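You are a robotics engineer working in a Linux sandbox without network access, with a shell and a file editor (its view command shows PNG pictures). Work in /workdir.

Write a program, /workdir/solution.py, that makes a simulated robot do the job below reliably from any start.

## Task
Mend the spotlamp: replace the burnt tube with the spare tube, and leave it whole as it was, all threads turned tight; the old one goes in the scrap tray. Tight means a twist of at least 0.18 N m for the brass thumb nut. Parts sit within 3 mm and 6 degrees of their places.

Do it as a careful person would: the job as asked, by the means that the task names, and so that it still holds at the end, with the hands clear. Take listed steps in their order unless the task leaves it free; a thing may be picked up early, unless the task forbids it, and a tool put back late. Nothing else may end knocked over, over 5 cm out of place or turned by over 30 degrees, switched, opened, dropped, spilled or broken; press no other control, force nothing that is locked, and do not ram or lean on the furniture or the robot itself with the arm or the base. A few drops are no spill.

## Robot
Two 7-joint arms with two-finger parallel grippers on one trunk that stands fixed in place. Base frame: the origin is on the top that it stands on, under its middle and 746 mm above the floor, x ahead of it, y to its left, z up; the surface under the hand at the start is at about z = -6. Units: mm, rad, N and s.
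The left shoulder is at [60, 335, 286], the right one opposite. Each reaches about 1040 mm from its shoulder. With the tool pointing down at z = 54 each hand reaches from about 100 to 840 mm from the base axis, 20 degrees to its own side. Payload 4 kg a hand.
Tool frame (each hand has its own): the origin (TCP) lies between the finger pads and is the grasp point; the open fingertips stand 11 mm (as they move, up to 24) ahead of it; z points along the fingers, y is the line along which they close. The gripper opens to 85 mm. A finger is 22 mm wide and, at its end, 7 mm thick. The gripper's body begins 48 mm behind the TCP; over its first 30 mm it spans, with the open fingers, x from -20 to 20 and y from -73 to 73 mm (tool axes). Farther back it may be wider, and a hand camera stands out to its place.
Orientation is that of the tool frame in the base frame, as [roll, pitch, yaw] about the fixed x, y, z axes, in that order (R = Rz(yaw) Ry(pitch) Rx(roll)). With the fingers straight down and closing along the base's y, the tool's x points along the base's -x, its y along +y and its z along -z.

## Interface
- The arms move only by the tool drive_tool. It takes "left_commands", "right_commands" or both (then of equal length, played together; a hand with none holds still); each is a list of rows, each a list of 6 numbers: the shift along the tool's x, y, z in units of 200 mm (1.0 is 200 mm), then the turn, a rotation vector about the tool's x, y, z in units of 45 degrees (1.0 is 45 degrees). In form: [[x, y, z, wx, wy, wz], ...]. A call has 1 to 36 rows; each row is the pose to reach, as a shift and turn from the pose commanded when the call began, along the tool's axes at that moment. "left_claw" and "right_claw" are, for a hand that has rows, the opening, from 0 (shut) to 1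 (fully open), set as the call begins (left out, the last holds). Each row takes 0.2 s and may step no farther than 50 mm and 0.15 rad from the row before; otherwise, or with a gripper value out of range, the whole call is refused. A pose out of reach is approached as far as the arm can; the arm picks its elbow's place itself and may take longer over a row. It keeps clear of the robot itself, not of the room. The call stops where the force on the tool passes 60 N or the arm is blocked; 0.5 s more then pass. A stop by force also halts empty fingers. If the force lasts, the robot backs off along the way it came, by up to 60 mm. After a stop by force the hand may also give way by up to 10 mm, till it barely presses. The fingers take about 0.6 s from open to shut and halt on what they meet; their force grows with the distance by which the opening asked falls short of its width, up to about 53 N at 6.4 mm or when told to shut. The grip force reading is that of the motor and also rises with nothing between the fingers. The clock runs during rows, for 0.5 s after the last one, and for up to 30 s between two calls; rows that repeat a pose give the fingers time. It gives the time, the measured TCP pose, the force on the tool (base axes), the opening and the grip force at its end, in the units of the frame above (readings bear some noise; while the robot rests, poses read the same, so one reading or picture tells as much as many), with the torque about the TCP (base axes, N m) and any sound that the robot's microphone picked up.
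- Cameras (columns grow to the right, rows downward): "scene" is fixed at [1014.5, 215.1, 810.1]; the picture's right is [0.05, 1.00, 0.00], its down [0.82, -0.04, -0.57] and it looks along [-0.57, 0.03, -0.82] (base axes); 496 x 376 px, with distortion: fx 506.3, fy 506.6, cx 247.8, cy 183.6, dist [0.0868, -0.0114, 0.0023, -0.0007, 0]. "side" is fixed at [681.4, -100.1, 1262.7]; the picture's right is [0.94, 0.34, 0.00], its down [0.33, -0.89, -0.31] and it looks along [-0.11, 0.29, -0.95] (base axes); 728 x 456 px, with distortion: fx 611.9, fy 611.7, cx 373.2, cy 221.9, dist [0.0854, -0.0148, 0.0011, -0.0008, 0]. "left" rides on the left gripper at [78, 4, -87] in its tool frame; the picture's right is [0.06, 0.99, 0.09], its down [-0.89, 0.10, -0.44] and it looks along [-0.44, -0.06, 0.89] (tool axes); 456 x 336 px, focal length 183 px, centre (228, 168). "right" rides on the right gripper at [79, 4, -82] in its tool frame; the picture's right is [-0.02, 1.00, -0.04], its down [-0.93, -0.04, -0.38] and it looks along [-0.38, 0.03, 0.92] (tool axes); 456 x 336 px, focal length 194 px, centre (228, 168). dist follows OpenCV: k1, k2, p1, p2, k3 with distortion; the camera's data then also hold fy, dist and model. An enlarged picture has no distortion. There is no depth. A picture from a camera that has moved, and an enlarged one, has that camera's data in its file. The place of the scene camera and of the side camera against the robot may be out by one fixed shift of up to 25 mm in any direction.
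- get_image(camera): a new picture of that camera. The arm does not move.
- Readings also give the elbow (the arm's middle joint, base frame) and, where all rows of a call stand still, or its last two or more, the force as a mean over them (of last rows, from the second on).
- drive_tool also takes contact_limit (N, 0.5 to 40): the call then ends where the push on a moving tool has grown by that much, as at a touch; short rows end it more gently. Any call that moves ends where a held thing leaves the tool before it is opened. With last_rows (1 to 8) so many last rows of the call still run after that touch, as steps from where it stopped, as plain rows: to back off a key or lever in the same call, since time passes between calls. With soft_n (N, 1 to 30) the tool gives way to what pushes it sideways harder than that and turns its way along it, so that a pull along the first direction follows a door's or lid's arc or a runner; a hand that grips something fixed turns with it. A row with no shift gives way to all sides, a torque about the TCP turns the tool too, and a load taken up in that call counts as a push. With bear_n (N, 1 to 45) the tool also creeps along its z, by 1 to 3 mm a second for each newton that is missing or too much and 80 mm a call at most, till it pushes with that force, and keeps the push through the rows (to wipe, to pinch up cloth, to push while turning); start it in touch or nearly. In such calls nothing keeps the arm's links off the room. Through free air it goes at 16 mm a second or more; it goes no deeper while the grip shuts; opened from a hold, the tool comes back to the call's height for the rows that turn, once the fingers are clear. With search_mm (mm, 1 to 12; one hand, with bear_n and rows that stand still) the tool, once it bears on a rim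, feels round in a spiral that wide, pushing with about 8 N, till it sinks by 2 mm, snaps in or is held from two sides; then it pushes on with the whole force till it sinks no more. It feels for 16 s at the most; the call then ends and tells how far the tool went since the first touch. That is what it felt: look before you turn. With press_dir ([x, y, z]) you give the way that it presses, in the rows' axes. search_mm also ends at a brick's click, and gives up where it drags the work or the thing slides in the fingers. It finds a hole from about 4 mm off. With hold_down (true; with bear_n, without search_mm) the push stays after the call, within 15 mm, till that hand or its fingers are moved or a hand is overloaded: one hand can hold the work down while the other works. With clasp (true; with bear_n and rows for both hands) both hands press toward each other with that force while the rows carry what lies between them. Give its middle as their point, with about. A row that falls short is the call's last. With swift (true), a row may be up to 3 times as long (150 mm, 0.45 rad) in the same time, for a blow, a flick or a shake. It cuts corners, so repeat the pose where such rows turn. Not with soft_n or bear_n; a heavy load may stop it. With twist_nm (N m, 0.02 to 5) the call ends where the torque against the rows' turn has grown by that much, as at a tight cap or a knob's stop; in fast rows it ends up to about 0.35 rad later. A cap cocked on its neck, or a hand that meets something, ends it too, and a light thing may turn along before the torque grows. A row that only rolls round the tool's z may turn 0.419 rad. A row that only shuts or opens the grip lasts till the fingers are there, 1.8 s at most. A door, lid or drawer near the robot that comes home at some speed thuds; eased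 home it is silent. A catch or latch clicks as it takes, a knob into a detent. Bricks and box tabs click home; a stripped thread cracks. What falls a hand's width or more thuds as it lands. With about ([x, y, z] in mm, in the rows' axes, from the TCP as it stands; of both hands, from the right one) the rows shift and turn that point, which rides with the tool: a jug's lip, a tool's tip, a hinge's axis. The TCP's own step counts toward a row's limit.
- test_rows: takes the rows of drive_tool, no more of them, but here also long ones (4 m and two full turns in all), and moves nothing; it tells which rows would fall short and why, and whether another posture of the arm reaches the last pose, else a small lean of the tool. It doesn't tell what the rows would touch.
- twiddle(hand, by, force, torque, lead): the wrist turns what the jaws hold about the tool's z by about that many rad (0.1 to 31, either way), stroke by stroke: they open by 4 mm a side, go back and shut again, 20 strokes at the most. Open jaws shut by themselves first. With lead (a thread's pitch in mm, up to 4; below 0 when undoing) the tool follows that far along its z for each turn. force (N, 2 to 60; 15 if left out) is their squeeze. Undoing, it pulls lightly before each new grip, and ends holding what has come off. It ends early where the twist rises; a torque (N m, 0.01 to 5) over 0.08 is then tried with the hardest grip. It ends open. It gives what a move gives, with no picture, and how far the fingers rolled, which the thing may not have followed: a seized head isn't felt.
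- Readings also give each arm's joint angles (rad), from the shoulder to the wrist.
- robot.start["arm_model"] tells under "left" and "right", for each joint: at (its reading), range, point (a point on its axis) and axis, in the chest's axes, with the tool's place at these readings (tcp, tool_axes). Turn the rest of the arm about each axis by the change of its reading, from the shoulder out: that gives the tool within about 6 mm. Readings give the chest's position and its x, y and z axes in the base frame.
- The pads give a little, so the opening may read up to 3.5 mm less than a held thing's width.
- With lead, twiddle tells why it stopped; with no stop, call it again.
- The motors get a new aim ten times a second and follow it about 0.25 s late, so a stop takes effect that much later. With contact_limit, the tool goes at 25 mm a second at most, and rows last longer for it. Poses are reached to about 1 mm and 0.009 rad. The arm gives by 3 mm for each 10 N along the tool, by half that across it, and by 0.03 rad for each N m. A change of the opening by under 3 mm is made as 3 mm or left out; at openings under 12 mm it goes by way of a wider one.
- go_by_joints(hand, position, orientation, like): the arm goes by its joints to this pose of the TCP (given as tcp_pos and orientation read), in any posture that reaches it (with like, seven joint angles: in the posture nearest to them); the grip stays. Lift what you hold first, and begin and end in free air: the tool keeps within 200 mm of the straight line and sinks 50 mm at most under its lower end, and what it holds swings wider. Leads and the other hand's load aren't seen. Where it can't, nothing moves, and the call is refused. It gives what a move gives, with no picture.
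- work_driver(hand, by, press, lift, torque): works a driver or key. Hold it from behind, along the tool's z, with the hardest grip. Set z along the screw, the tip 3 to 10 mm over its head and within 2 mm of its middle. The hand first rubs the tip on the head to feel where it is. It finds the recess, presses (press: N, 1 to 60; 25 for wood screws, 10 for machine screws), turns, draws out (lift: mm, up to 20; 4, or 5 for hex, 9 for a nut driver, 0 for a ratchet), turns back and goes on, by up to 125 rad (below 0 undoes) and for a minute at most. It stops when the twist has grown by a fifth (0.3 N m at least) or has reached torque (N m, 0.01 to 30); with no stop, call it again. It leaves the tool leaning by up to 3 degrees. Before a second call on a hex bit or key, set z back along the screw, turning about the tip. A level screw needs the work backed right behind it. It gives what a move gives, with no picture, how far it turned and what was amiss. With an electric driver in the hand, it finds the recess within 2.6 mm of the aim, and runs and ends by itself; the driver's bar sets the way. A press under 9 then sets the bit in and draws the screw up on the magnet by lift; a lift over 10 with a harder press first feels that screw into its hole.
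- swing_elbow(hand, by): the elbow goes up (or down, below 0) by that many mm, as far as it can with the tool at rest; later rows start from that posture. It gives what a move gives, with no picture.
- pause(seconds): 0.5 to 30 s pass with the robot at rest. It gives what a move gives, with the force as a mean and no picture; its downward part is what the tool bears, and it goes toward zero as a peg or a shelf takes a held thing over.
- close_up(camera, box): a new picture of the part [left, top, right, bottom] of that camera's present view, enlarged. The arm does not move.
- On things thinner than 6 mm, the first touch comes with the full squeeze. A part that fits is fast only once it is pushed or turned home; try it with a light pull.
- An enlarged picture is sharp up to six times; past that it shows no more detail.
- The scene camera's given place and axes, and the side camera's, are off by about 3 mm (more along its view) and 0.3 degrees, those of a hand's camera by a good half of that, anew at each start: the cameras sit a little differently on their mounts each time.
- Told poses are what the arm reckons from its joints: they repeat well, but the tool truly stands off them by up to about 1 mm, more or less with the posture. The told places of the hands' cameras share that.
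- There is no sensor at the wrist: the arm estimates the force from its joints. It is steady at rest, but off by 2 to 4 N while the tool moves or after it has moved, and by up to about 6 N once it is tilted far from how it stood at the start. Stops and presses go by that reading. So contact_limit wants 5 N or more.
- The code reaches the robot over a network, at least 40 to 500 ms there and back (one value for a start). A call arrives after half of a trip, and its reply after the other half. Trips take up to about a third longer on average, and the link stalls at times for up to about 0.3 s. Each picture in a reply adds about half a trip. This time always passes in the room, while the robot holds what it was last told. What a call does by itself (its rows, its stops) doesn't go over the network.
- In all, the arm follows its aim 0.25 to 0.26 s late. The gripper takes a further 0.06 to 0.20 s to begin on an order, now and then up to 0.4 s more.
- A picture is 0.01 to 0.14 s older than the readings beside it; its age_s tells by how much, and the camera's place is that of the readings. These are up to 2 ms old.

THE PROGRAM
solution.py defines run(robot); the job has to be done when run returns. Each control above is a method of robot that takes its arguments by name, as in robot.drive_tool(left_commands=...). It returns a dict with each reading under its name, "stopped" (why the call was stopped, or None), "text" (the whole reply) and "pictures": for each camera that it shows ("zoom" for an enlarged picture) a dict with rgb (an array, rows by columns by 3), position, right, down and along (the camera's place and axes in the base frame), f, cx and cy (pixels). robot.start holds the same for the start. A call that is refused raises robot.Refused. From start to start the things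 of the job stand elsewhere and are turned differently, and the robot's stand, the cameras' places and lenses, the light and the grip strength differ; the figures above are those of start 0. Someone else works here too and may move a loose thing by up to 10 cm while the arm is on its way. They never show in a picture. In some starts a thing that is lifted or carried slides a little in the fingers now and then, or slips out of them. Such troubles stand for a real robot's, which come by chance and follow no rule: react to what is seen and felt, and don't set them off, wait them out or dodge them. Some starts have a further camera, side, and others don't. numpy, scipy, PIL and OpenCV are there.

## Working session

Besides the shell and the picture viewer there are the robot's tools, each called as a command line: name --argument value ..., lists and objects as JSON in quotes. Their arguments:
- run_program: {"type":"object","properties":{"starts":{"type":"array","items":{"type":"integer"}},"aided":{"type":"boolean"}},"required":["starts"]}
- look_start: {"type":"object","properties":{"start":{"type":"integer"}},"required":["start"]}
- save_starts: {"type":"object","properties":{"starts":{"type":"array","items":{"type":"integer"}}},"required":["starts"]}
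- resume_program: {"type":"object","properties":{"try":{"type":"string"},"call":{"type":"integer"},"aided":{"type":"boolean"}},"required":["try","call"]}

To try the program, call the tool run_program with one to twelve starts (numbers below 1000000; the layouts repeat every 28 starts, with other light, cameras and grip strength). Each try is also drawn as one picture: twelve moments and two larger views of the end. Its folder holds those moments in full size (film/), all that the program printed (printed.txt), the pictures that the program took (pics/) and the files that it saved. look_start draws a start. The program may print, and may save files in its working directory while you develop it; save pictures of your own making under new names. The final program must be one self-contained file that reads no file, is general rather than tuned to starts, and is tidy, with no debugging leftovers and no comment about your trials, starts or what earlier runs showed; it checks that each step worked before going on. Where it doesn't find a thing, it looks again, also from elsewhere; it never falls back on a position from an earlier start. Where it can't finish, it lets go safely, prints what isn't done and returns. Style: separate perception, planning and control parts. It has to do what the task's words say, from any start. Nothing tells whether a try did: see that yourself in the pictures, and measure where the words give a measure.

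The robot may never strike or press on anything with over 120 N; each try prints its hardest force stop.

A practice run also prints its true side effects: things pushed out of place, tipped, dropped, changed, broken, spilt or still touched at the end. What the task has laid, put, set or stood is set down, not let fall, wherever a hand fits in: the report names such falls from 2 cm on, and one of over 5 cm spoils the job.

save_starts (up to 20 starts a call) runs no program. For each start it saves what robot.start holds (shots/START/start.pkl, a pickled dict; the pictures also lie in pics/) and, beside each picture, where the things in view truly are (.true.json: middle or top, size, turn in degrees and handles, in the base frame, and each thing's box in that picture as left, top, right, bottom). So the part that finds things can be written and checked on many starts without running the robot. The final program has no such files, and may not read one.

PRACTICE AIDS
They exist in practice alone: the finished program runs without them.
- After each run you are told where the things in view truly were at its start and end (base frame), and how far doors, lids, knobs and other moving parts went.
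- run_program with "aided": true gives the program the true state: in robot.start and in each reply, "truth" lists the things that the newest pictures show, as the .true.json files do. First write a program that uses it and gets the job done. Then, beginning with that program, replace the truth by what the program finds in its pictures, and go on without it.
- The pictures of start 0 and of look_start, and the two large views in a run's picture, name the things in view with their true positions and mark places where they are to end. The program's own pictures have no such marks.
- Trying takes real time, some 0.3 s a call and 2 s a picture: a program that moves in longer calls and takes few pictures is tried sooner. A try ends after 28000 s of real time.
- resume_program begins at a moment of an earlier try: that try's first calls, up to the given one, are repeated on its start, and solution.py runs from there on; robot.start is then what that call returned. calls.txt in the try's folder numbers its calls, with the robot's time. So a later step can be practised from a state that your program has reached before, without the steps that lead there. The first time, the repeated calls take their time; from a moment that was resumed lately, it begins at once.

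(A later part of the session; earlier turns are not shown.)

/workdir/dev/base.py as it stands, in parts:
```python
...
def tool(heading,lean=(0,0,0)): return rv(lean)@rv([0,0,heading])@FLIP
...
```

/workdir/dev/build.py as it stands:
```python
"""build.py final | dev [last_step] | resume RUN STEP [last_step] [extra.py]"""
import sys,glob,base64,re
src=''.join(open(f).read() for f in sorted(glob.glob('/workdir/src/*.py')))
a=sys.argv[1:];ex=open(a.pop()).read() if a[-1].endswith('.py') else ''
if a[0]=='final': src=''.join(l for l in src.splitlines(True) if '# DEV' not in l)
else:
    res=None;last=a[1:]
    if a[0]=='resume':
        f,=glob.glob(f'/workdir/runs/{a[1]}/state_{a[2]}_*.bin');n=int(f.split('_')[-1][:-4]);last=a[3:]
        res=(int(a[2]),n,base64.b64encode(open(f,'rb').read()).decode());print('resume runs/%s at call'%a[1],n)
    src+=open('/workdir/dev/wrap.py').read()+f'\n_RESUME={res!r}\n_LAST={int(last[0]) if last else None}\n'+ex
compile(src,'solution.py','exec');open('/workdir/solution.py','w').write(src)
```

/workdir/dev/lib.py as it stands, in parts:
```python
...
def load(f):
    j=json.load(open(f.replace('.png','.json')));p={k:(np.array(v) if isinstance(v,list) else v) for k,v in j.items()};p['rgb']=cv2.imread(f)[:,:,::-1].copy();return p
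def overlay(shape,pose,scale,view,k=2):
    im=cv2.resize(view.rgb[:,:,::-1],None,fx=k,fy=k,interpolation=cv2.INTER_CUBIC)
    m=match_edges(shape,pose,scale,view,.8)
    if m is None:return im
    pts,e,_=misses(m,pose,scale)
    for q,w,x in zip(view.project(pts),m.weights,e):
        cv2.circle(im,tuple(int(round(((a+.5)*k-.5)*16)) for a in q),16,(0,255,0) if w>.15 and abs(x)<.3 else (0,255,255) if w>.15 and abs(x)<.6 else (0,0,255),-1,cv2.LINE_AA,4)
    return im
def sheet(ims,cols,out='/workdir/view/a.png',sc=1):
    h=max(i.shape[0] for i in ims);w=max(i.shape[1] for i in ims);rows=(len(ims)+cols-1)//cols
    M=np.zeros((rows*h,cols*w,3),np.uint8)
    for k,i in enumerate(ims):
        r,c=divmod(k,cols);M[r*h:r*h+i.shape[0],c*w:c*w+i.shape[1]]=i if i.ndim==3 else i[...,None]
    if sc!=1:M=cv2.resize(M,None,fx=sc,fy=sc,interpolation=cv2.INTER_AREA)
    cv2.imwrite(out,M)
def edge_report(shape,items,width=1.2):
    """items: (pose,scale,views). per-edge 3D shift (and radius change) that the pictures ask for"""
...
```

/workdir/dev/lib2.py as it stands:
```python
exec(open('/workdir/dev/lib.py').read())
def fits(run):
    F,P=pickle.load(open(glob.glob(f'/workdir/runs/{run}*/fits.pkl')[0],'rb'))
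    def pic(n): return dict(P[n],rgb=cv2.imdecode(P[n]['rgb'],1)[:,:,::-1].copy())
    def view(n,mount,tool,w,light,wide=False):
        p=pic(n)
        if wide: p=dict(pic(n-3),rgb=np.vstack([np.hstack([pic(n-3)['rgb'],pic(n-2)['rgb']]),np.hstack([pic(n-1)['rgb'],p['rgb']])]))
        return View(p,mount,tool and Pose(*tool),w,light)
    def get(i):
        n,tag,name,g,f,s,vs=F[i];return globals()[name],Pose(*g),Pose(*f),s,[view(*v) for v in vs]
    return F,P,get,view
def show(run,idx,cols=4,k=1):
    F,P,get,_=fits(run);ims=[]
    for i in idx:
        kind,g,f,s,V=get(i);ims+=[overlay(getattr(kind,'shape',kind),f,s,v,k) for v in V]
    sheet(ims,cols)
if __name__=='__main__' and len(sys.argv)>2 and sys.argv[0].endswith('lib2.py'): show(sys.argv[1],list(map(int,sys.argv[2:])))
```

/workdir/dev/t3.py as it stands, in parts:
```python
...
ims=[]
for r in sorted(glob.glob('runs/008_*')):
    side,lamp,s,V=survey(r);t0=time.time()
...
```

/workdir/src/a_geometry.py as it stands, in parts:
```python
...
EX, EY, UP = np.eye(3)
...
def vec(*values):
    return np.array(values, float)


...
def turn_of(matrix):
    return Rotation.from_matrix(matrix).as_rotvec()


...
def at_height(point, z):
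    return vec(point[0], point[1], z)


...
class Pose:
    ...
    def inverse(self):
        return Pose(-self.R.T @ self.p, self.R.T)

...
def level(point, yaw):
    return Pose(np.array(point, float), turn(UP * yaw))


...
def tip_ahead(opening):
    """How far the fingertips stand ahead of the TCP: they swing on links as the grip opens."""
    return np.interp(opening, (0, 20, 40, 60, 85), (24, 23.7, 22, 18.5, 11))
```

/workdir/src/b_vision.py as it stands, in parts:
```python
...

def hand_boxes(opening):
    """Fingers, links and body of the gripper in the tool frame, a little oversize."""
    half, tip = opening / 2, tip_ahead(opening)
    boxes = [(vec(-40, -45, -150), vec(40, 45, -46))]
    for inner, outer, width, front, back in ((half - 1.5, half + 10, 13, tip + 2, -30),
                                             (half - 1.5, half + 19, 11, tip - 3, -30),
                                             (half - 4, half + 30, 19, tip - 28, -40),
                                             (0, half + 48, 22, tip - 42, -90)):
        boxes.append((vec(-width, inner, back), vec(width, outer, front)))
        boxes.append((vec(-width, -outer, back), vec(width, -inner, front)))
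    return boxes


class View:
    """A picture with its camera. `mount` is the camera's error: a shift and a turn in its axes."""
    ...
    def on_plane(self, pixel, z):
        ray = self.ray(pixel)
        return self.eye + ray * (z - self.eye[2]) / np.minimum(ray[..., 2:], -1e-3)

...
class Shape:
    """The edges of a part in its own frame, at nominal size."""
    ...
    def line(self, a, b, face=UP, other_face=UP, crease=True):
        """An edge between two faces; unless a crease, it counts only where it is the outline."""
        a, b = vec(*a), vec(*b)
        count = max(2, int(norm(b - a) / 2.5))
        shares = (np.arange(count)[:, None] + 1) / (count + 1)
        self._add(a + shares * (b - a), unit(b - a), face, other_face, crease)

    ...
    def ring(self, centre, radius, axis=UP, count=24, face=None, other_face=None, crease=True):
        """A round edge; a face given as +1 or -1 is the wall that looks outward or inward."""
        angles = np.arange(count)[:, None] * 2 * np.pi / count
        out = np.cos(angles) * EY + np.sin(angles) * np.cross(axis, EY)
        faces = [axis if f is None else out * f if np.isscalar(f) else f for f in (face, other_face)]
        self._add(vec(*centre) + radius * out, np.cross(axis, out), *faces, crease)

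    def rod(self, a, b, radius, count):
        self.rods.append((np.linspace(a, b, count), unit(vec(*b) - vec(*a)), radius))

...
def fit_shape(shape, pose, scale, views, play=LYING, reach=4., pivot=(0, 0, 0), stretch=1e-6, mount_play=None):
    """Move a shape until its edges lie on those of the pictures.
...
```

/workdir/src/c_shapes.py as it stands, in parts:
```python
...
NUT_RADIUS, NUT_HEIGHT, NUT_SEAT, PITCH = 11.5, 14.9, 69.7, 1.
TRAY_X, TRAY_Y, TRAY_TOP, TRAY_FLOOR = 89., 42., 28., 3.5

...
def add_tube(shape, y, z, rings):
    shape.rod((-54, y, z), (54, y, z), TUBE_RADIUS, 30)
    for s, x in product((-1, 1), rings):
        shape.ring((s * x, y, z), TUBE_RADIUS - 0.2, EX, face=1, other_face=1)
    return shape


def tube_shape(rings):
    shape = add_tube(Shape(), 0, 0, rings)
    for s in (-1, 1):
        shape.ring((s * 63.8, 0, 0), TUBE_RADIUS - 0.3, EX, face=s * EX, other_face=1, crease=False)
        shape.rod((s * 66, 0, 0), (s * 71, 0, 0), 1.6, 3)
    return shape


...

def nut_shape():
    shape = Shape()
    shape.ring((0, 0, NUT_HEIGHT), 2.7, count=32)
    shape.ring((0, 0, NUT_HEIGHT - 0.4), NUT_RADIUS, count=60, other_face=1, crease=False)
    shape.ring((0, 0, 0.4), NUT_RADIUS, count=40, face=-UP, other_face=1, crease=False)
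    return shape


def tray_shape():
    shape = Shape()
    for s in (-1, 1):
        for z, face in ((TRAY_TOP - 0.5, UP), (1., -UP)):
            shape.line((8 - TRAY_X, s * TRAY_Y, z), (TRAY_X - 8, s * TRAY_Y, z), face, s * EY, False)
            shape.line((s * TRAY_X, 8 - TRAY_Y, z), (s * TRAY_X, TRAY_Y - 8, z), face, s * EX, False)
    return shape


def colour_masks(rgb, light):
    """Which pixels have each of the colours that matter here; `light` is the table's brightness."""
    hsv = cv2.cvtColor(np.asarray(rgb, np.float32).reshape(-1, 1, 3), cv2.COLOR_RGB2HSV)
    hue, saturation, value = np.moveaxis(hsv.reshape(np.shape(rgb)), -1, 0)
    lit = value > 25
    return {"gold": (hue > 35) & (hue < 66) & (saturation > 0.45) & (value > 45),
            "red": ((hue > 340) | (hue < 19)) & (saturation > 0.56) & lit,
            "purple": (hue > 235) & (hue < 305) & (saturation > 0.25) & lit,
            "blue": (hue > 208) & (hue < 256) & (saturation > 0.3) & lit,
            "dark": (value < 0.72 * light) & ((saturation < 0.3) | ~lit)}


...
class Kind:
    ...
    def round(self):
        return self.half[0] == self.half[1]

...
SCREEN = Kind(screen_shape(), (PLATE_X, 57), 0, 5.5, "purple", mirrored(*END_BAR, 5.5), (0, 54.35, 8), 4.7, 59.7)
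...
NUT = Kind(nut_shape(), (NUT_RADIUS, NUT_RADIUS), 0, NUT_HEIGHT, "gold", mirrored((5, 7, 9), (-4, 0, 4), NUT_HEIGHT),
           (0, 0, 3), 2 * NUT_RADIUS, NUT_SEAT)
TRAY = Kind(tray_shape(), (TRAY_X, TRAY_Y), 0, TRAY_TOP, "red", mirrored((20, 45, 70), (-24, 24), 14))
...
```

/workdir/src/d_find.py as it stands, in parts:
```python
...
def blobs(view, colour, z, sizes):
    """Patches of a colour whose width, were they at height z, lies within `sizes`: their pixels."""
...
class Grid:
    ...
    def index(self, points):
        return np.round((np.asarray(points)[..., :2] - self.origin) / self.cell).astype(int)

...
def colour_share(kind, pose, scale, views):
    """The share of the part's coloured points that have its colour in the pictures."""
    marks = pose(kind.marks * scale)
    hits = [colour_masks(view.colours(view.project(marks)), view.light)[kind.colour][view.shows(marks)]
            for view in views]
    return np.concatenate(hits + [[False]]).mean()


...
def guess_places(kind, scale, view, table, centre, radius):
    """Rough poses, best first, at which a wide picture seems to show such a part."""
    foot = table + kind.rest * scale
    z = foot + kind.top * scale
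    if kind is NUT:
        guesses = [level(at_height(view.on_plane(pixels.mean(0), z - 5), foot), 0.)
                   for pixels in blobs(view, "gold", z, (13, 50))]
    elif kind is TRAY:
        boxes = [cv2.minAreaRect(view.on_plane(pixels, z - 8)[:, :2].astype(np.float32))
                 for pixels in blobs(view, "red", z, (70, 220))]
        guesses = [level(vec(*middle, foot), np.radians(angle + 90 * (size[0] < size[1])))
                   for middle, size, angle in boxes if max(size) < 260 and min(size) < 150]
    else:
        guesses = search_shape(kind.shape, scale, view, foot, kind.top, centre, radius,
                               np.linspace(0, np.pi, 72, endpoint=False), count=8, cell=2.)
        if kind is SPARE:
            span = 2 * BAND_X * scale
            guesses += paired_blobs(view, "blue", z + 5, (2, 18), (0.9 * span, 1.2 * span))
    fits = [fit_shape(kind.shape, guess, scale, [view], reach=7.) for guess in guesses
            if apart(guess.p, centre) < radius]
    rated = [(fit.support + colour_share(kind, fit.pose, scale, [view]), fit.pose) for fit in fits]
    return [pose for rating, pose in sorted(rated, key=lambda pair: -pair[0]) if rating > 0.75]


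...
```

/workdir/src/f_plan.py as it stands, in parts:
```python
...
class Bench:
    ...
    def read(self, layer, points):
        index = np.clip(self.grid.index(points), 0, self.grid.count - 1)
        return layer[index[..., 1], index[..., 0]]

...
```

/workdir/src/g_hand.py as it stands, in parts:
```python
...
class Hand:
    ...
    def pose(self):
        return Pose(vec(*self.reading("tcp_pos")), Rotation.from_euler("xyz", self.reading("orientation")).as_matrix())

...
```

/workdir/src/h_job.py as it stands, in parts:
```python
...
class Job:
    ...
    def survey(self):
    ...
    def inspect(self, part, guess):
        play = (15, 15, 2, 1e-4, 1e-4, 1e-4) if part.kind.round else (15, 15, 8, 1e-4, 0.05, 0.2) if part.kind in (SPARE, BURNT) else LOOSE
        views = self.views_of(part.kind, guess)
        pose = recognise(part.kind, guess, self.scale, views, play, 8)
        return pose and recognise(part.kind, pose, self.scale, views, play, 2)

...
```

View /workdir/view/a.png

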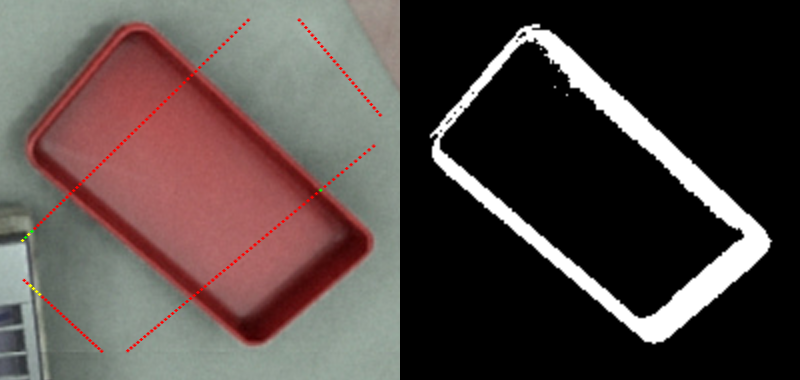

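```bash
cd /workdir && python3 - <<'E'
p=open('src/d_find.py').read()
a=p.index('    elif kind is TRAY:');b=p.index('    else:\n        guesses = search_shape')
p=p[:a]+p[b:]
open('src/d_find.py','w').write(p)
p=open('src/c_shapes.py').read().replace('(saturation > 0.56) & lit','(saturation > 0.33) & lit');open('src/c_shapes.py','w').write(p)
E
cat > /tmp/v.py <<'E'
exec(open('/workdir/dev/lib2.py').read())
F,P,get,view=fits('010')
v=view(30,vec(-1.17,1.23,3.7,0,0,0.005),None,85,None,True)
L=[(v,level((456,319,-5),0),1.)]
for r in sorted(glob.glob('runs/008_*')):
    side,lamp,s,V=survey(r);L+=[(v,lamp,s) for t,v in V if t=='over'][:2]
ims=[];I=[]
for v,lamp,s in L:
    G=guess_places(TRAY,s,v,lamp.p[2],lamp.p,420)
    R=[(g.p.round(),round(np.degrees(g.yaw)),round(fit_shape(TRAY.shape,g,s,[v]).support,2),round(colour_share(TRAY,g,s,[v]),2)) for g in G];print(*R)
    if G: I.append((G[0],s,[v]))
edge_report(TRAY.shape,I[:1],3);edge_report(TRAY.shape,I[1:],3)
sheet([overlay(TRAY.shape,I[0][0],1.,I[0][2][0],2)[320:700,1000:1400]],1)
E
python3 /tmp/v.py
```

```text
(array([578., 198.,  -5.]), 55, np.float64(0.84), np.float64(0.92))
(array([652., 557.,  -4.]), 3, np.float64(0.49), np.float64(0.92)) (array([634., 556.,  -4.]), 3, np.float64(0.45), np.float64(0.77))
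(array([650., 553.,  -4.]), 3, np.float64(0.5), np.float64(0.92)) (array([632., 552.,  -4.]), 3, np.float64(0.44), np.float64(0.77))
(array([682., 291.,  -4.]), 4, np.float64(0.45), np.float64(0.73)) (array([680., 314.,  -4.]), 7, np.float64(0.27), np.float64(0.91))

(array([ 759., -218.,   -4.]), 34, np.float64(0.5), np.float64(0.92)) (array([ 741., -230.,   -4.]), 34, np.float64(0.43), np.float64(0.77))
(array([ 751., -200.,   -4.]), 33, np.float64(0.34), np.float64(0.92)) (array([ 735., -210.,   -4.]), 34, np.float64(0.4), np.float64(0.75)) (array([ 761., -211.,   -4.]), 39, np.float64(0.24), np.float64(0.91)) (array([ 744., -222.,   -4.]), 37, np.float64(0.22), np.float64(0.82))
(array([ 768., -128.,   -4.]), 170, np.float64(0.5), np.float64(0.92)) (array([ 746., -124.,   -4.]), 170, np.float64(0.47), np.float64(0.77)) (array([ 796., -133.,   -4.]), 170, np.float64(0.3), np.float64(0.92)) (array([ 743., -138.,   -4.]), 170, np.float64(0.38), np.float64(0.77))
(array([ 756., -126.,   -4.]), 170, np.float64(0.46), np.float64(0.8))
  0 [  0.  -42.   27.5] - d [-0.   -0.07  0.01] mad 0.08 w 1.00 n 64
  1 [-89.    0.   27.5] - d [ 2.35  0.   -1.46] mad 0.10 w 0.59 n 27
  4 [ 0.  42.  27.5] - d [0.   0.18 0.02] mad 0.15 w 1.00 n 64
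  7 [89.  0.  1.] - d [-0.01  0.    0.  ] mad 0.07 w 1.00 n 27
  0 [  0.  -42.   27.5] - d [-0.    0.04  0.02] mad 0.08 w 1.00 n 191
  1 [-89.    0.   27.5] - d [-0.02  0.    0.02] mad 0.06 w 1.00 n 27
  2 [  0. -42.   1.] - d [-0.    2.67  0.18] mad 6.96 w 0.35 n 192
  3 [-89.   0.   1.] - d [ 0.14 -0.   -0.93] mad 4.55 w 0.26 n 135
  4 [ 0.  42.  27.5] - d [ 0.   -0.05  0.07] mad 0.10 w 1.00 n 176
  5 [89.   0.  27.5] - d [-0.01  0.    0.02] mad 0.11 w 0.87 n 119
  6 [ 0. 42.  1.] - d [ 0.   -2.9   0.02] mad 2.09 w 0.42 n 219
  7 [89.  0.  1.] - d [ 1.71 -0.    2.38] mad 3.75 w 0.27 n 54
```

View /workdir/view/a.png

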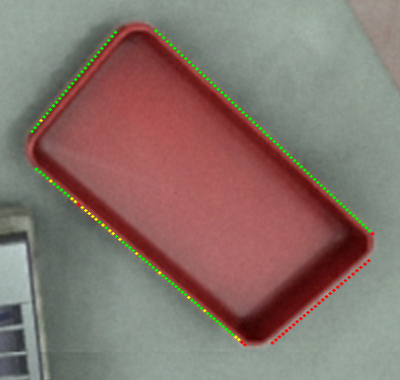

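```bash
cd /workdir && python3 - <<'E'
p=open('src/c_shapes.py').read()
a=p.index('def tray_shape');b=p.index('def colour_masks')
p=p[:a]+'''def tray_shape():
    shape = Shape()
    for s in (-1, 1):
        shape.line((8 - TRAY_X, s * TRAY_Y, TRAY_TOP), (TRAY_X - 8, s * TRAY_Y, TRAY_TOP))
        for start, end in ((8 - TRAY_Y, TRAY_Y - 9), (9 - TRAY_Y, TRAY_Y - 8)):
            shape.line((s * TRAY_X, start, TRAY_TOP), (s * TRAY_X, end, TRAY_TOP))
    return shape


'''+p[b:]
p=p.replace('89., 42., 28., 3.5','88.8, 42., 27., 3.5')
open('src/c_shapes.py','w').write(p)
E
python3 /tmp/v.py | sed 's/np.float64//g;s/array//g'; python3 dev/build.py dev
```

```text
(([580., 201.,  -4.]), 55, (0.99), (0.92))
(([648., 557.,  -3.]), 3, (0.71), (0.92)) (([634., 556.,  -4.]), 3, (0.68), (0.77)) (([674., 558.,  -4.]), 3, (0.42), (0.92))
(([650., 554.,  -4.]), 3, (0.56), (0.92)) (([632., 550.,  -4.]), 6, (0.5), (0.77))
(([676., 313.,  -4.]), 4, (0.59), (0.92)) (([677., 291.,  -4.]), 4, (0.58), (0.92))

(([ 760., -218.,   -4.]), 34, (0.92), (0.92)) (([ 741., -230.,   -4.]), 33, (0.77), (0.77))
(([ 758., -216.,   -4.]), 34, (0.61), (0.9)) (([ 748., -201.,   -4.]), 34, (0.56), (0.92)) (([ 736., -210.,   -4.]), 34, (0.51), (0.83)) (([ 745., -221.,   -4.]), 37, (0.28), (0.9))
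(([ 768., -128.,   -4.]), 170, (0.67), (0.92)) (([ 746., -127.,   -4.]), 170, (0.52), (0.77)) (([ 804., -135.,   -4.]), 172, (0.15), (0.77))
(([ 751., -126.,   -4.]), 170, (0.84), (0.83))
  0 [  0. -42.  27.] - d [-0.   -0.07  0.01] mad 0.10 w 1.00 n 64
  1 [-88.8  -0.5  27. ] - d [-0.49  0.    0.3 ] mad 0.10 w 1.00 n 26
  2 [-88.8   0.5  27. ] - d [-0.5 -0.   0.3] mad 0.10 w 1.00 n 26
  3 [ 0. 42. 27.] - d [0.   0.13 0.02] mad 0.14 w 1.00 n 64
  4 [88.8 -0.5 27. ] - d [ 0.25  0.   -0.04] mad 0.11 w 1.00 n 26
  5 [88.8  0.5 27. ] - d [ 0.3  -0.   -0.05] mad 0.12 w 1.00 n 26
  0 [  0. -42.  27.] - d [ 0.   -0.05 -0.03] mad 0.26 w 0.90 n 389
  1 [-88.8  -0.5  27. ] - d [ 0.02 -0.    0.1 ] mad 0.21 w 0.97 n 156
  2 [-88.8   0.5  27. ] - d [ 0.01 -0.    0.07] mad 0.19 w 0.97 n 156
  3 [ 0. 42. 27.] - d [-0.    0.06  0.04] mad 0.39 w 0.97 n 387
  4 [88.8 -0.5 27. ] - d [ 0.    0.   -0.12] mad 0.31 w 0.95 n 151
  5 [88.8  0.5 27. ] - d [ 0.01  0.   -0.11] mad 0.28 w 0.96 n 152
```

run_program --starts '[0]' --aided true

```text
start 0: the program ran to its end; ended at 627 s after 222 calls; force stops 0; side effects: none; picture: runs/011_start0/film.png
truly, at the start (base frame, mm): lamp housing middle [456.0, 319.0, 35.0], turned 13.0 degrees; tube middle [463.0, 288.0, 34.0], turned 13.0 degrees; spare tube middle [665.0, 380.0, 2.0], turned -56.0 degrees; tube middle [449.0, 350.0, 34.0], turned 13.0 degrees; tube retainer middle [456.0, 319.0, 48.0], turned 13.0 degrees; filter screen middle [456.0, 319.0, 65.0], turned 13.0 degrees; safety grille middle [456.0, 319.0, 74.0], turned 13.0 degrees; brass thumb nut middle [372.0, 300.0, 73.0], turned -147.0 degrees; brass thumb nut middle [541.0, 338.0, 73.0], turned -134.0 degrees; burnt tube middle [456.0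, 319.0, 34.0], turned 13.0 degrees; scrap top [579.0, 201.0, -2.0], turned 145.0 degrees; spotlamp leaflet middle [348.0, 508.0, 118.0], turned 41.0 degrees; scrap tray middle [579.0, 201.0, 8.0], turned 145.0 degrees
truly, at the end (base frame, mm): lamp housing middle [456.0, 319.0, 35.0], turned 13.0 degrees; tube middle [463.0, 288.0, 34.0], turned 13.0 degrees; spare tube middle [458.0, 319.0, 42.0], turned 13.0 degrees; tube middle [449.0, 350.0, 34.0], turned 13.0 degrees; tube retainer middle [457.0, 318.0, 53.0], turned 13.0 degrees; filter screen middle [455.0, 324.0, 86.0], turned 13.0 degrees; safety grille middle [248.0, 51.0, 8.0], turned 13.0 degrees; brass thumb nut middle [392.0, 77.0, 2.0], turned -174.0 degrees; brass thumb nut middle [381.0, 146.0, 2.0], turned -174.0 degrees; burnt tube middle [579.0, 201.0, 5.0], turned 55.0 degrees; scrap top [579.0, 201.0, -2.0], turned 145.0 degrees; spotlamp leaflet middle [348.0, 508.0, 118.0], turned 41.0 degrees; scrap tray middle [579.0, 201.0, 8.0], turned 145.0 degrees; tube rest middle [761.0, 355.0, 4.0], turned 9.0 degrees; ointment mill leaflet middle [123.0, 607.0, 118.0], turned -136.0 degrees
Traceback (most recent call last):
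  File "solution.py", line 1310, in run
    _run(_Proxy(robot))
    ~~~~^^^^^^^^^^^^^^^
  File "solution.py", line 1242, in run
    step(*arguments)
    ~~~~^^^^^^^^^^^^
  File "solution.py", line 1302, in f
    return g(*a)
  File "solution.py", line 1209, in put_back
    trace("seat", self.lamp.inverse()(plate.pose.p) / self.scale)  # DEV
                                      ^^^^^^^^^^^^
AttributeError: 'NoneType' object has no attribute 'p'
```

```bash
cd /workdir; grep -E '^(==|  \*)|STOP|twidd' runs/011_start0/log.txt | sed -E "s/np.float64//g; s/ +/ /g; s/'TRUE', //; s/recognise //; s/STOP stopped in/STOP/" | cut -c1-200 | tail -n +10
```

```text
== step 1 undo_nut ['first thumb nut', 1] call 31
 * #0 NUT [540.58 337.63 66.39] yaw 12.5 tilt 0.0 d [-0.59 0.18 0.27] sup 0.87 col 0.95 ([541.0, 338.0, 73.0], -134.0, 0, 66.0)
 * #1 NUT [540.78 337.66 67.02] yaw 12.5 tilt 0.0 d [ 0.2 -0.02 0.63] sup 0.88 col 0.95 ([541.0, 338.0, 73.0], -134.0, 0, 66.0)
37 twidd l 0 {'by': -19.0, 'lead': -1.0, 'force': 40} t 128.5 [541.0, 337.9, 95.8] h-150.0 [-0.6 0.3] F [-1.0, 1.7, -1.1] Tz 0.18 w 36.0 g 0.0 j -2.653 ['fingers rolled: -16.232', 'strokes: 6']
39 twidd l 0 {'by': -19.0, 'lead': -1.0, 'force': 40} t 196.9 [541.5, 338.5, 103.1] h-150.1 [ 0. -0.5] F [0.7, -0.7, -0.8] Tz 0.07 w 23.2 g 52.7 j -2.653 STOP it has come off its thread and is still h
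 * #2 NUT [541.04 338.14 88.5 ] yaw -150.1 tilt 0.5 d [ 0.18 -0.02 0.05] sup 0.69 col 0.90 ([541.0, 338.0, 95.0], 67.0, 0, 87.0)
 * held [ 0.18 0.02 26.4 ] moved [ 0.18 0.02 -0.05] [-0. -0.05 0. ]
46 drive l 19 {'contac': 6.5} t 213.9 [380.0, 146.4, 21.9] h-30.1 [ 0.1 -0. ] F [0.4, 0.4, 2.1] Tz 0.2 w 23.2 g 53.0 j 1.016 STOP row 16 (left hand): touch 
 * set down 0.062
== step 2 undo_nut ['second thumb nut', -1] call 48
 * #3 NUT [371.59 299.16 67.48] yaw 12.5 tilt 0.0 d [ 0.61 -0.7 1.35] sup 0.96 col 0.89 ([372.0, 300.0, 73.0], -147.0, 0, 66.0)
 * #4 NUT [371.77 299.16 68.25] yaw 12.5 tilt 0.0 d [ 0.17 -0.05 0.77] sup 0.99 col 0.89 ([372.0, 300.0, 73.0], -147.0, 0, 66.0)
56 twidd l 0 {'by': -19.0, 'lead': -1.0, 'force': 40} t 303.9 [371.7, 299.7, 97.5] h-125.9 [-0.8 0.2] F [1.0, 1.0, -0.7] Tz 0.13 w 35.2 g 0.0 j -2.773 ['fingers rolled: -16.755', 'strokes: 6']
58 twidd l 0 {'by': -19.0, 'lead': -1.0, 'force': 40} t 372.3 [371.6, 299.2, 104.1] h-125.9 [ 0.1 -0.4] F [0.6, -0.5, -1.1] Tz 0.15 w 23.2 g 53.1 j -2.789 STOP it has come off its thread and is still 
 * #5 NUT [370.48 298.69 90.15] yaw -125.9 tilt 0.3 d [ 1.14 -0.37 0.21] sup 0.80 col 0.90 ([371.0, 299.0, 95.0], 90.0, 1, 87.0)
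 * held [ 1.14 0.37 26.24] moved [ 1.14 0.37 -0.21] [-0.01 -0.06 -0. ]
65 drive l 19 {'contac': 6.5} t 389.4 [391.4, 76.5, 23.3] h-30.2 [ 0.3 -0.2] F [1.1, 2.0, 1.0] Tz 0.15 w 23.2 g 52.5 j 0.735 STOP row 15 (left hand): touch 
 * set down 1.616
== step 3 lift_off ['safety grille'] call 67
 * #6 GRILLE [456.4 318.48 61.28] yaw 12.6 tilt 0.2 d [ 0.33 -0.24 0.08] sup 0.96 col 0.90 ([456.0, 319.0, 74.0], 13.0, 0, 60.0)
 * #7 GRILLE [456.4 318.48 61.28] yaw 12.6 tilt 0.2 d [-0. 0. -0.] sup 0.96 col 0.90 ([456.0, 319.0, 74.0], 13.0, 0, 60.0)
 * seat [ 0.33 -0.24 65.57]
81 drive l 19 {'contac': 6.5} t 416.3 [248.3, 51.3, 30.8] h12.5 [-0.2 -0. ] F [0.4, 0.7, 0.7] Tz 0.25 w 7.2 g 52.7 j -0.012 STOP row 16 (left hand): touch 
 * set down 0.535
== step 4 lift_off ['filter screen'] call 83
 * #8 SCREEN [456.81 318.25 56.25] yaw 12.6 tilt 0.1 d [ 0.68 -0.56 0.87] sup 0.98 col 0.98 ([456.0, 319.0, 65.0], 13.0, 0, 54.0)
 * #9 SCREEN [456.8 318.26 56.25] yaw 12.6 tilt 0.1 d [-0. 0. -0.] sup 0.98 col 0.98 ([456.0, 319.0, 65.0], 13.0, 0, 54.0)
 * seat [ 0.68 -0.55 60.56]
96 drive l 19 {'contac': 6.5} t 442.9 [236.3, 130.1, 28.7] h12.6 [ 0. -0.1] F [0.2, 1.2, 0.4] Tz 0.09 w 4.8 g 50.1 j 0.311 STOP row 15 (left hand): touch 
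 * set down 1.075
== step 5 lift_off ['tube retainer'] call 98
 * #10 RETAINER [456.6 318.08 44.9 ] yaw 12.6 tilt 0.2 d [ 0.44 -0.68 0.76] sup 0.99 col 0.98 ([456.0, 319.0, 48.0], 13.0, 0, 43.0)
 * #11 RETAINER [456.6 318.08 44.9 ] yaw 12.6 tilt 0.2 d [0. 0. 0.] sup 0.99 col 0.98 ([456.0, 319.0, 48.0], 13.0, 0, 43.0)
 * seat [ 0.44 -0.67 49.26]
112 drive l 19 {'contac': 6.5} t 472.2 [238.0, -34.7, 22.4] h12.5 [0.3 0.3] F [0.1, 0.8, -1.1] Tz 0.13 w 8.5 g 53.0 j -0.316 STOP row 17 (left hand): touch 
 * set down 0.928
== step 6 scrap_burnt [] call 114
 * #12 TRAY [579.26 200.1 -4.34] yaw 54.8 tilt 0.2 d [-0.36 -0.37 -0.15] sup 1.00 col 0.92 ([579.0, 201.0, 8.0], 145.0, 0, -6.0)
 * #13 TRAY [579.26 200.1 -4.34] yaw 54.8 tilt 0.2 d [0. 0. 0.] sup 1.00 col 0.92 ([579.0, 201.0, 8.0], 145.0, 0, -6.0)
 * #14 housing HOUSING [456.4 318.28 -4.69] yaw 12.6 tilt 0.0 d [ 0.29 -0.44 -0.13] sup 0.95 col 1.00 ([456.0, 319.0, 35.0], 13.0, 0, -6.0)
 * #15 BURNT [456.33 317.84 34.96] yaw 12.6 tilt 0.0 d [-0.16 -0.41 -0.01] sup 0.83 col 0.95 ([456.0, 319.0, 34.0], 13.0, 11, 25.0)
135 drive l 19 {'contac': 6.5} t 507.1 [578.3, 200.3, 24.9] h54.7 [-0.1 -0.1] F [1.0, 0.4, 0.3] Tz 0.28 w 14.5 g 20.1 j -0.414 STOP row 18 (left hand): touch 
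 * set down 0.403
== step 7 fit_spare [] call 137
 * #16 housing HOUSING [456.6 318.5 -4.42] yaw 12.5 tilt 0.0 d [0.24 0.17 0.26] sup 0.94 col 1.00 ([456.0, 319.0, 35.0], 13.0, 0, -6.0)
 * #17 SPARE [665.18 379.67 3.09] yaw 124.0 tilt 0.2 d [ 0.62 -0.1 -4.64] sup 0.95 col 0.95 ([665.0, 380.0, 2.0], -56.0, 0, -6.0)
 * #18 SPARE [665.18 379.67 3.05] yaw 123.9 tilt 0.3 d [-0. -0. -0.04] sup 0.95 col 0.95 ([665.0, 380.0, 2.0], -56.0, 0, -6.0)
 * #19 SPARE [455.7 318.29 70.68] yaw -167.7 tilt 4.9 d [1.27 0.37 2.83] sup 0.96 col 0.90 ([457.0, 319.0, 67.0], 13.0, 0, 59.0)
 * held [-0.85 0.1 16.22] moved [-1.27 0.37 -2.83] [-0.01 -4.95 0.38]
 * trimmed [[ 0.23 0.28 18.45] [ 0.31 -0.09 18.61]]
162 drive l 20 {'contac': 6.5} t 544.6 [456.6, 318.8, 61.7] h12.8 [ 1.1 -5.2] F [2.2, 1.0, 0.2] Tz 0.07 w 14.8 g 21.3 j 0.738 STOP row 11 (left hand): touch 
 * lowered [ 0.55 0.31 10.23]
 * #20 housing HOUSING [456.41 318.32 -4.59] yaw 12.5 tilt 0.0 d [-0.22 -0.14 -0.17] sup 0.93 col 1.00 ([456.0, 319.0, 35.0], 13.0, 0, -6.0)
 * #21 SPARE [458.22 318.83 41.54] yaw 12.6 tilt 4.5 d [1.87 0.11 6.47] sup 0.96 col 0.95 ([458.0, 319.0, 42.0], 13.0, 6, 26.0)
== step 8 put_back ['tube retainer'] call 168
 * #22 RETAINER [249.09 -81.93 -3.97] yaw 12.2 tilt 0.2 d [-0.05 -0.43 -0.42] sup 0.95 col 0.98 ([249.0, -82.0, 0.0], 12.0, 0, -6.0)
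 * #23 RETAINER [249.09 -81.93 -3.97] yaw 12.2 tilt 0.2 d [-0. -0. -0.] sup 0.95 col 0.98 ([249.0, -82.0, 0.0], 12.0, 0, -6.0)
 * #24 RETAINER [456.43 318.03 93.2 ] yaw 12.6 tilt 0.1 d [-0.22 -0.16 0.32] sup 0.99 col 0.96 ([456.0, 319.0, 97.0], 13.0, 0, 91.0)
 * held [-0.53 48.54 26.23] moved [-0.22 0.16 -0.32] [-0.06 0.11 0.04]
 * trimmed [[ 0.12 0.36 34.43] [ 0.17 0.12 34.95]]
188 drive l 27 {'contac': 6.5} t 583.8 [446.9, 365.5, 75.5] h12.8 [-0.8 -0.5] F [1.0, 0.5, 0.7] Tz 0.09 w 8.5 g 52.9 j 0.712 STOP row 21 (left hand): touch 
 * lowered [ 0.62 -0.34 5.25]
 * #25 RETAINER [457.19 317.99 50.13] yaw 12.4 tilt 3.0 d [ 0.68 -0.49 6.02] sup 0.99 col 0.98 ([457.0, 319.0, 53.0], 13.0, 3, 43.0)
 * #26 RETAINER [457.19 318. 50.14] yaw 12.4 tilt 3.0 d [0. 0. 0.01] sup 0.98 col 0.98 ([457.0, 319.0, 53.0], 13.0, 3, 43.0)
 * seat [ 0.68 -0.48 54.51]
== step 9 put_back ['filter screen'] call 194
 * #27 SCREEN [224.05 183.16 -3.69] yaw 12.3 tilt 0.1 d [-0.73 -0.24 -0.14] sup 0.96 col 0.98 ([224.0, 184.0, 5.0], 13.0, 0, -6.0)
 * #28 SCREEN [224.05 183.16 -3.69] yaw 12.3 tilt 0.1 d [0. 0. 0.] sup 0.96 col 0.98 ([224.0, 184.0, 5.0], 13.0, 0, -6.0)
 * #29 SCREEN [456.85 316.83 93.51] yaw 12.7 tilt 3.0 d [ 0.31 -2.18 0.24] sup 0.74 col 0.36 ([456.0, 320.0, 102.0], 13.0, 0, 91.0)
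 * held [ 0.47 -51.96 31.93] moved [ 0.31 2.18 -0.24] [ 2.65 -0.17 -0. ]
 * trimmed [[-0.12 0.54 24.14] [-0.08 0.34 24.83]]
217 drive l 22 {'contac': 6.5} t 621.7 [467.1, 269.5, 111.7] h12.8 [-2.3 -0.5] F [0.4, 0.3, 0.5] Tz 0.13 w 4.8 g 50.1 j 0.422 STOP row 6 (left hand): touch 
 * lowered [ 0.25 0.64 22.23]
 * #30 SCREEN [459.13 317.96 53.47] yaw 12.6 tilt 14.1 d [ 2.57 -0.94 -1.87] sup 0.49 col 0.67 ([455.0, 324.0, 86.0], 13.0, 12, 63.0)
```

```bash
cd /workdir && python3 dev/lib2.py 011 19 24 29 21 2 5 1 4
```

```text
(no output)
```

View /workdir/view/a.png

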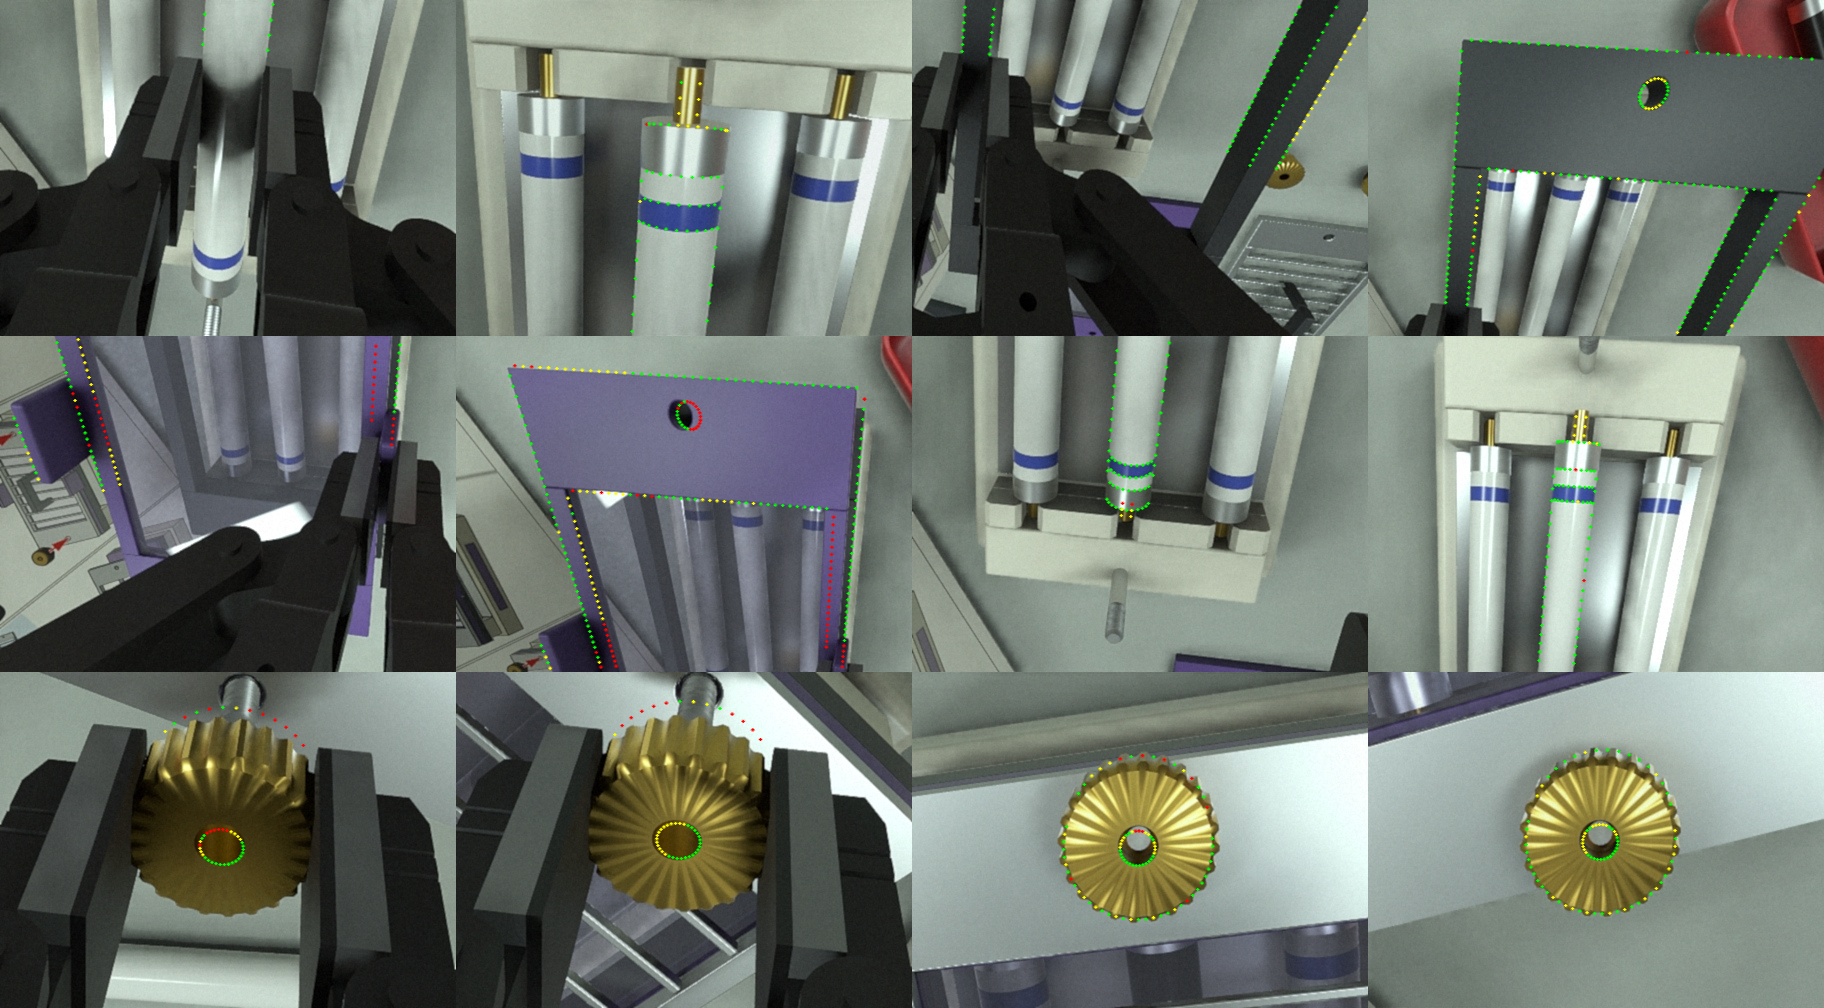

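```bash
cd /workdir && python3 - <<'E'
p=open('src/b_vision.py').read()
a=p.index('def hand_boxes');b=p.index('        boxes.append((vec(-width, inner')
p=p[:a]+'''def hand_boxes(opening):
    """Fingers, links and body of the gripper in the tool frame, a little oversize outward."""
    half, tip = opening / 2, tip_ahead(opening)
    boxes = [(vec(-40, -45, -150), vec(24, 45, -47))]
    for inner, outer, width, front, back in ((half - 0.4, half + 10, 13, tip + 2, -30),
                                             (half, half + 19, 11, tip - 3, -30),
                                             (half, half + 30, 19, tip - 28, -40),
                                             (min(half, 8), half + 48, 22, tip - 42, -90)):
'''+p[b:]
open('src/b_vision.py','w').write(p)
E
cat dev/geo.py; cat > /tmp/v.py <<'E'
exec(open('/workdir/dev/lib2.py').read())
F,P,get,view=fits('011')
for i in (19,24,29):
    kind,g,f,s,V=get(i);tool=V[0].tool;held=tool.inverse()*g;print(i,'prior held',held.p,np.degrees(turn_of(held.R@np.diag([1,-1,-1]))))
    for reach in (1,2,4):
        r=fit_shape(kind.shape,g,s,V,(6,1,4,1e-4 if i==19 else .02,.08,.02),reach,held.inverse()((0,0,18)));h=tool.inverse()*r.pose
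        print('  ',reach,h.p-held.p,np.degrees(turn_of(h.R@held.R.T)),round(r.support,2))
        if reach==1: r1=r
    if i==19: edge_report(kind.shape,[(r1.pose,s,V)])
E
python3 /tmp/v.py
```

```text
exec(open('/workdir/dev/lib.py').read())
G=pickle.load(open('/workdir/runs/007_start0/geo.pkl','rb'))
y=np.radians(12.8)
for name,shape,pose in [('retainer',retainer_shape(),level([230,-110,-5.7],y)),('screen',screen_shape(),level([301,20,-5.7],y)),('grille',grille_shape(),level([331,160,-5.7],y)),('housing',housing_shape(),level([456.4,319,-5.7],y)),('spare',tube_shape(),level([665,380,1.7],np.radians(-56)))]:
    V=[View(p,vec(-1.07,1.24,6,.0007,.0007,.002),Pose(t,R)) for n,p,t,R in G if n==name];t0=time.time()
    f=fit_shape(shape,pose,1,V,play=(15,15,5,1e-4,1e-4,.2),mount_play=(2,2,8,.004,.004,.004) if 'cal' in sys.argv else None)
    print(name,f.pose.p,np.degrees(f.pose.yaw).round(2),f.support.round(2),V[0].mount[:3],np.degrees(V[0].mount[3:]))
    if name in sys.argv: edge_report(shape,[(f.pose,f.scale,V)]);sheet([overlay(shape,f.pose,f.scale,v) for v in V[:4]],2)
19 prior held [ 0.42 -0.27 19.05] [  0.05  -0.14 179.96]
   1 [-0.14  0.4  -1.09] [0.   0.23 0.35] 0.92
   2 [-0.14  0.39 -1.08] [-0.    0.23  0.34] 0.92
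   4 [-0.14  0.39 -1.09] [0.   0.24 0.34] 0.92
  0 [-47.  -0.  -0.] o d [ 0.06 -0.01  0.02  0.06] mad 0.00 w 1.00 n 9
  1 [-51.4  -0.   -0. ] o d [-0.12 -0.   -0.02  0.08] mad 0.01 w 1.00 n 9
  2 [-56.2  -0.   -0. ] o d [ 0.05  0.02  0.01 -0.02] mad 0.02 w 0.96 n 9
  3 [47. -0. -0.] o d [-0.02 -0.04 -0.03  0.  ] mad 0.01 w 1.00 n 7
  4 [51.4 -0.  -0. ] o d [-0.05 -0.05 -0.06  0.07] mad 0.01 w 1.00 n 7
  5 [56.2 -0.  -0. ] o d [-0.04  0.07 -0.05  0.09] mad 0.04 w 0.99 n 7
  6 [-63.8  -0.   -0. ] o d [ 0.03 -0.06  0.02  0.17] mad 0.02 w 0.78 n 13
  7 [63.8 -0.  -0. ] o d [ 0.01 -0.07  0.02  0.18] mad 0.01 w 0.98 n 4
  8 [0. 0. 0.] o d [-0.   -0.   -0.   -0.01] mad 0.05 w 0.95 n 44
  9 [-68.5   0.    0. ] o d [ 0.   -0.07 -0.01 -0.62] mad 0.02 w 1.00 n 6
  10 [68.5  0.   0. ] o d [-0.    0.68 -0.02  0.25] mad 0.11 w 0.58 n 4
24 prior held [-0.3  48.38 26.55] [ 0.16 -0.05  0.12]
   1 [-0.22  0.14 -0.28] [-0.09  0.16  0.06] 0.98
   2 [-0.22  0.14 -0.28] [-0.09  0.16  0.06] 0.98
   4 [-0.22  0.14 -0.28] [-0.08  0.16  0.06] 0.98
29 prior held [  0.16 -54.13  32.18] [-0.2  -0.06  0.06]
   1 [ 0.32 -0.28  0.3 ] [ 0.24 -0.01  0.18] 0.94
   2 [ 0.32 -0.29  0.3 ] [0.24 0.   0.18] 0.94
   4 [ 0.32 -0.28  0.31] [0.26 0.01 0.2 ] 0.94
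```

```bash
cd /workdir && python3 - <<'E'
p=open('src/c_shapes.py').read()
a=p.index('def nut_shape');b=p.index('def tray_shape')
p=p[:a]+'''def nut_shape():
    shape = Shape()
    shape.ring((0, 0, NUT_HEIGHT), 2.9, count=48)
    shape.ring((0, 0, NUT_HEIGHT - 1.3), NUT_RADIUS, count=60, other_face=1, crease=False)
    shape.ring((0, 0, 1.3), NUT_RADIUS, count=60, face=-UP, other_face=1, crease=False)
    return shape


'''+p[b:]
p=p.replace("        shape.rod((s * 66, 0, 0), (s * 71, 0, 0), 1.6, 3)\n","").replace("TUBE_RADIUS - 0.3, EX, face=s","TUBE_RADIUS - 0.15, EX, face=s").replace("TUBE_RADIUS - 0.2, EX, face=1","TUBE_RADIUS - 0.15, EX, face=1")
open('src/c_shapes.py','w').write(p)
E
cat > /tmp/v.py <<'E'
exec(open('/workdir/dev/lib2.py').read())
G=pickle.load(open('/workdir/runs/007_start0/geo.pkl','rb'))
M=vec(-1.07,1.24,6,.0007,.0007,.002)
V=[View(p,M,Pose(t,R)) for n,p,t,R in G if n=='nut']
c=np.mean([v.on_plane(blobs(v,'gold',5,(13,50))[0].mean(0),3) for v in V],0);print(c)
f=fit_shape(NUT.shape,level(at_height(c,-5.7),0),1.,V,(15,15,5,1e-4,1e-4,1e-4),3);print(f.pose.p,f.support)
edge_report(NUT.shape,[(f.pose,1.,V)],1.)
ims=[overlay(NUT.shape,f.pose,1.,v,1) for v in V[:2]]
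V=[View(p,M,Pose(t,R)) for n,p,t,R in G if n=='screen']
f=fit_shape(SCREEN.shape,level([301,20,-5.7],np.radians(12.8)),1.,V,(15,15,5,1e-4,1e-4,.1),3);print(f.pose.p,f.support)
F,P,get,view=fits('011')
for i in (2,5):
    kind,g,f,s,V=get(i);r=fit_shape(kind.shape,g,s,V,(4,1,.3,1e-4,1e-4,1e-4),2);print(g.inverse()(r.pose.p),r.support);ims.append(overlay(NUT.shape,r.pose,s,V[0],1))
kind,g,f,s,V=get(29);r=fit_shape(kind.shape,g,s,V,(6,1,4,.02,.08,.02),1);ims+=[overlay(kind.shape,r.pose,s,v,1) for v in V]
sheet(ims,3)
E
python3 /tmp/v.py
```

```text
[429.71  99.08   3.  ]
[429.78  99.08  -5.58] 0.8564814814814815
  0 [ 0.  -0.  14.9] o d [-0.01  0.   -0.33  0.08] mad 0.14 w 1.00 n 192
  1 [-0.  -0.  13.6] o d [-0.06 -0.08  0.71  0.02] mad 0.16 w 0.99 n 138
  2 [-0.  -0.   1.3] o d [-0.09 -0.08 -0.4  -0.4 ] mad 0.34 w 0.75 n 102
[300.68  19.54  -5.68] 0.9604
[0.07 0.22 0.03] 0.7938144329896907
[ 0.89 -0.11  0.05] 0.7878787878787878
```

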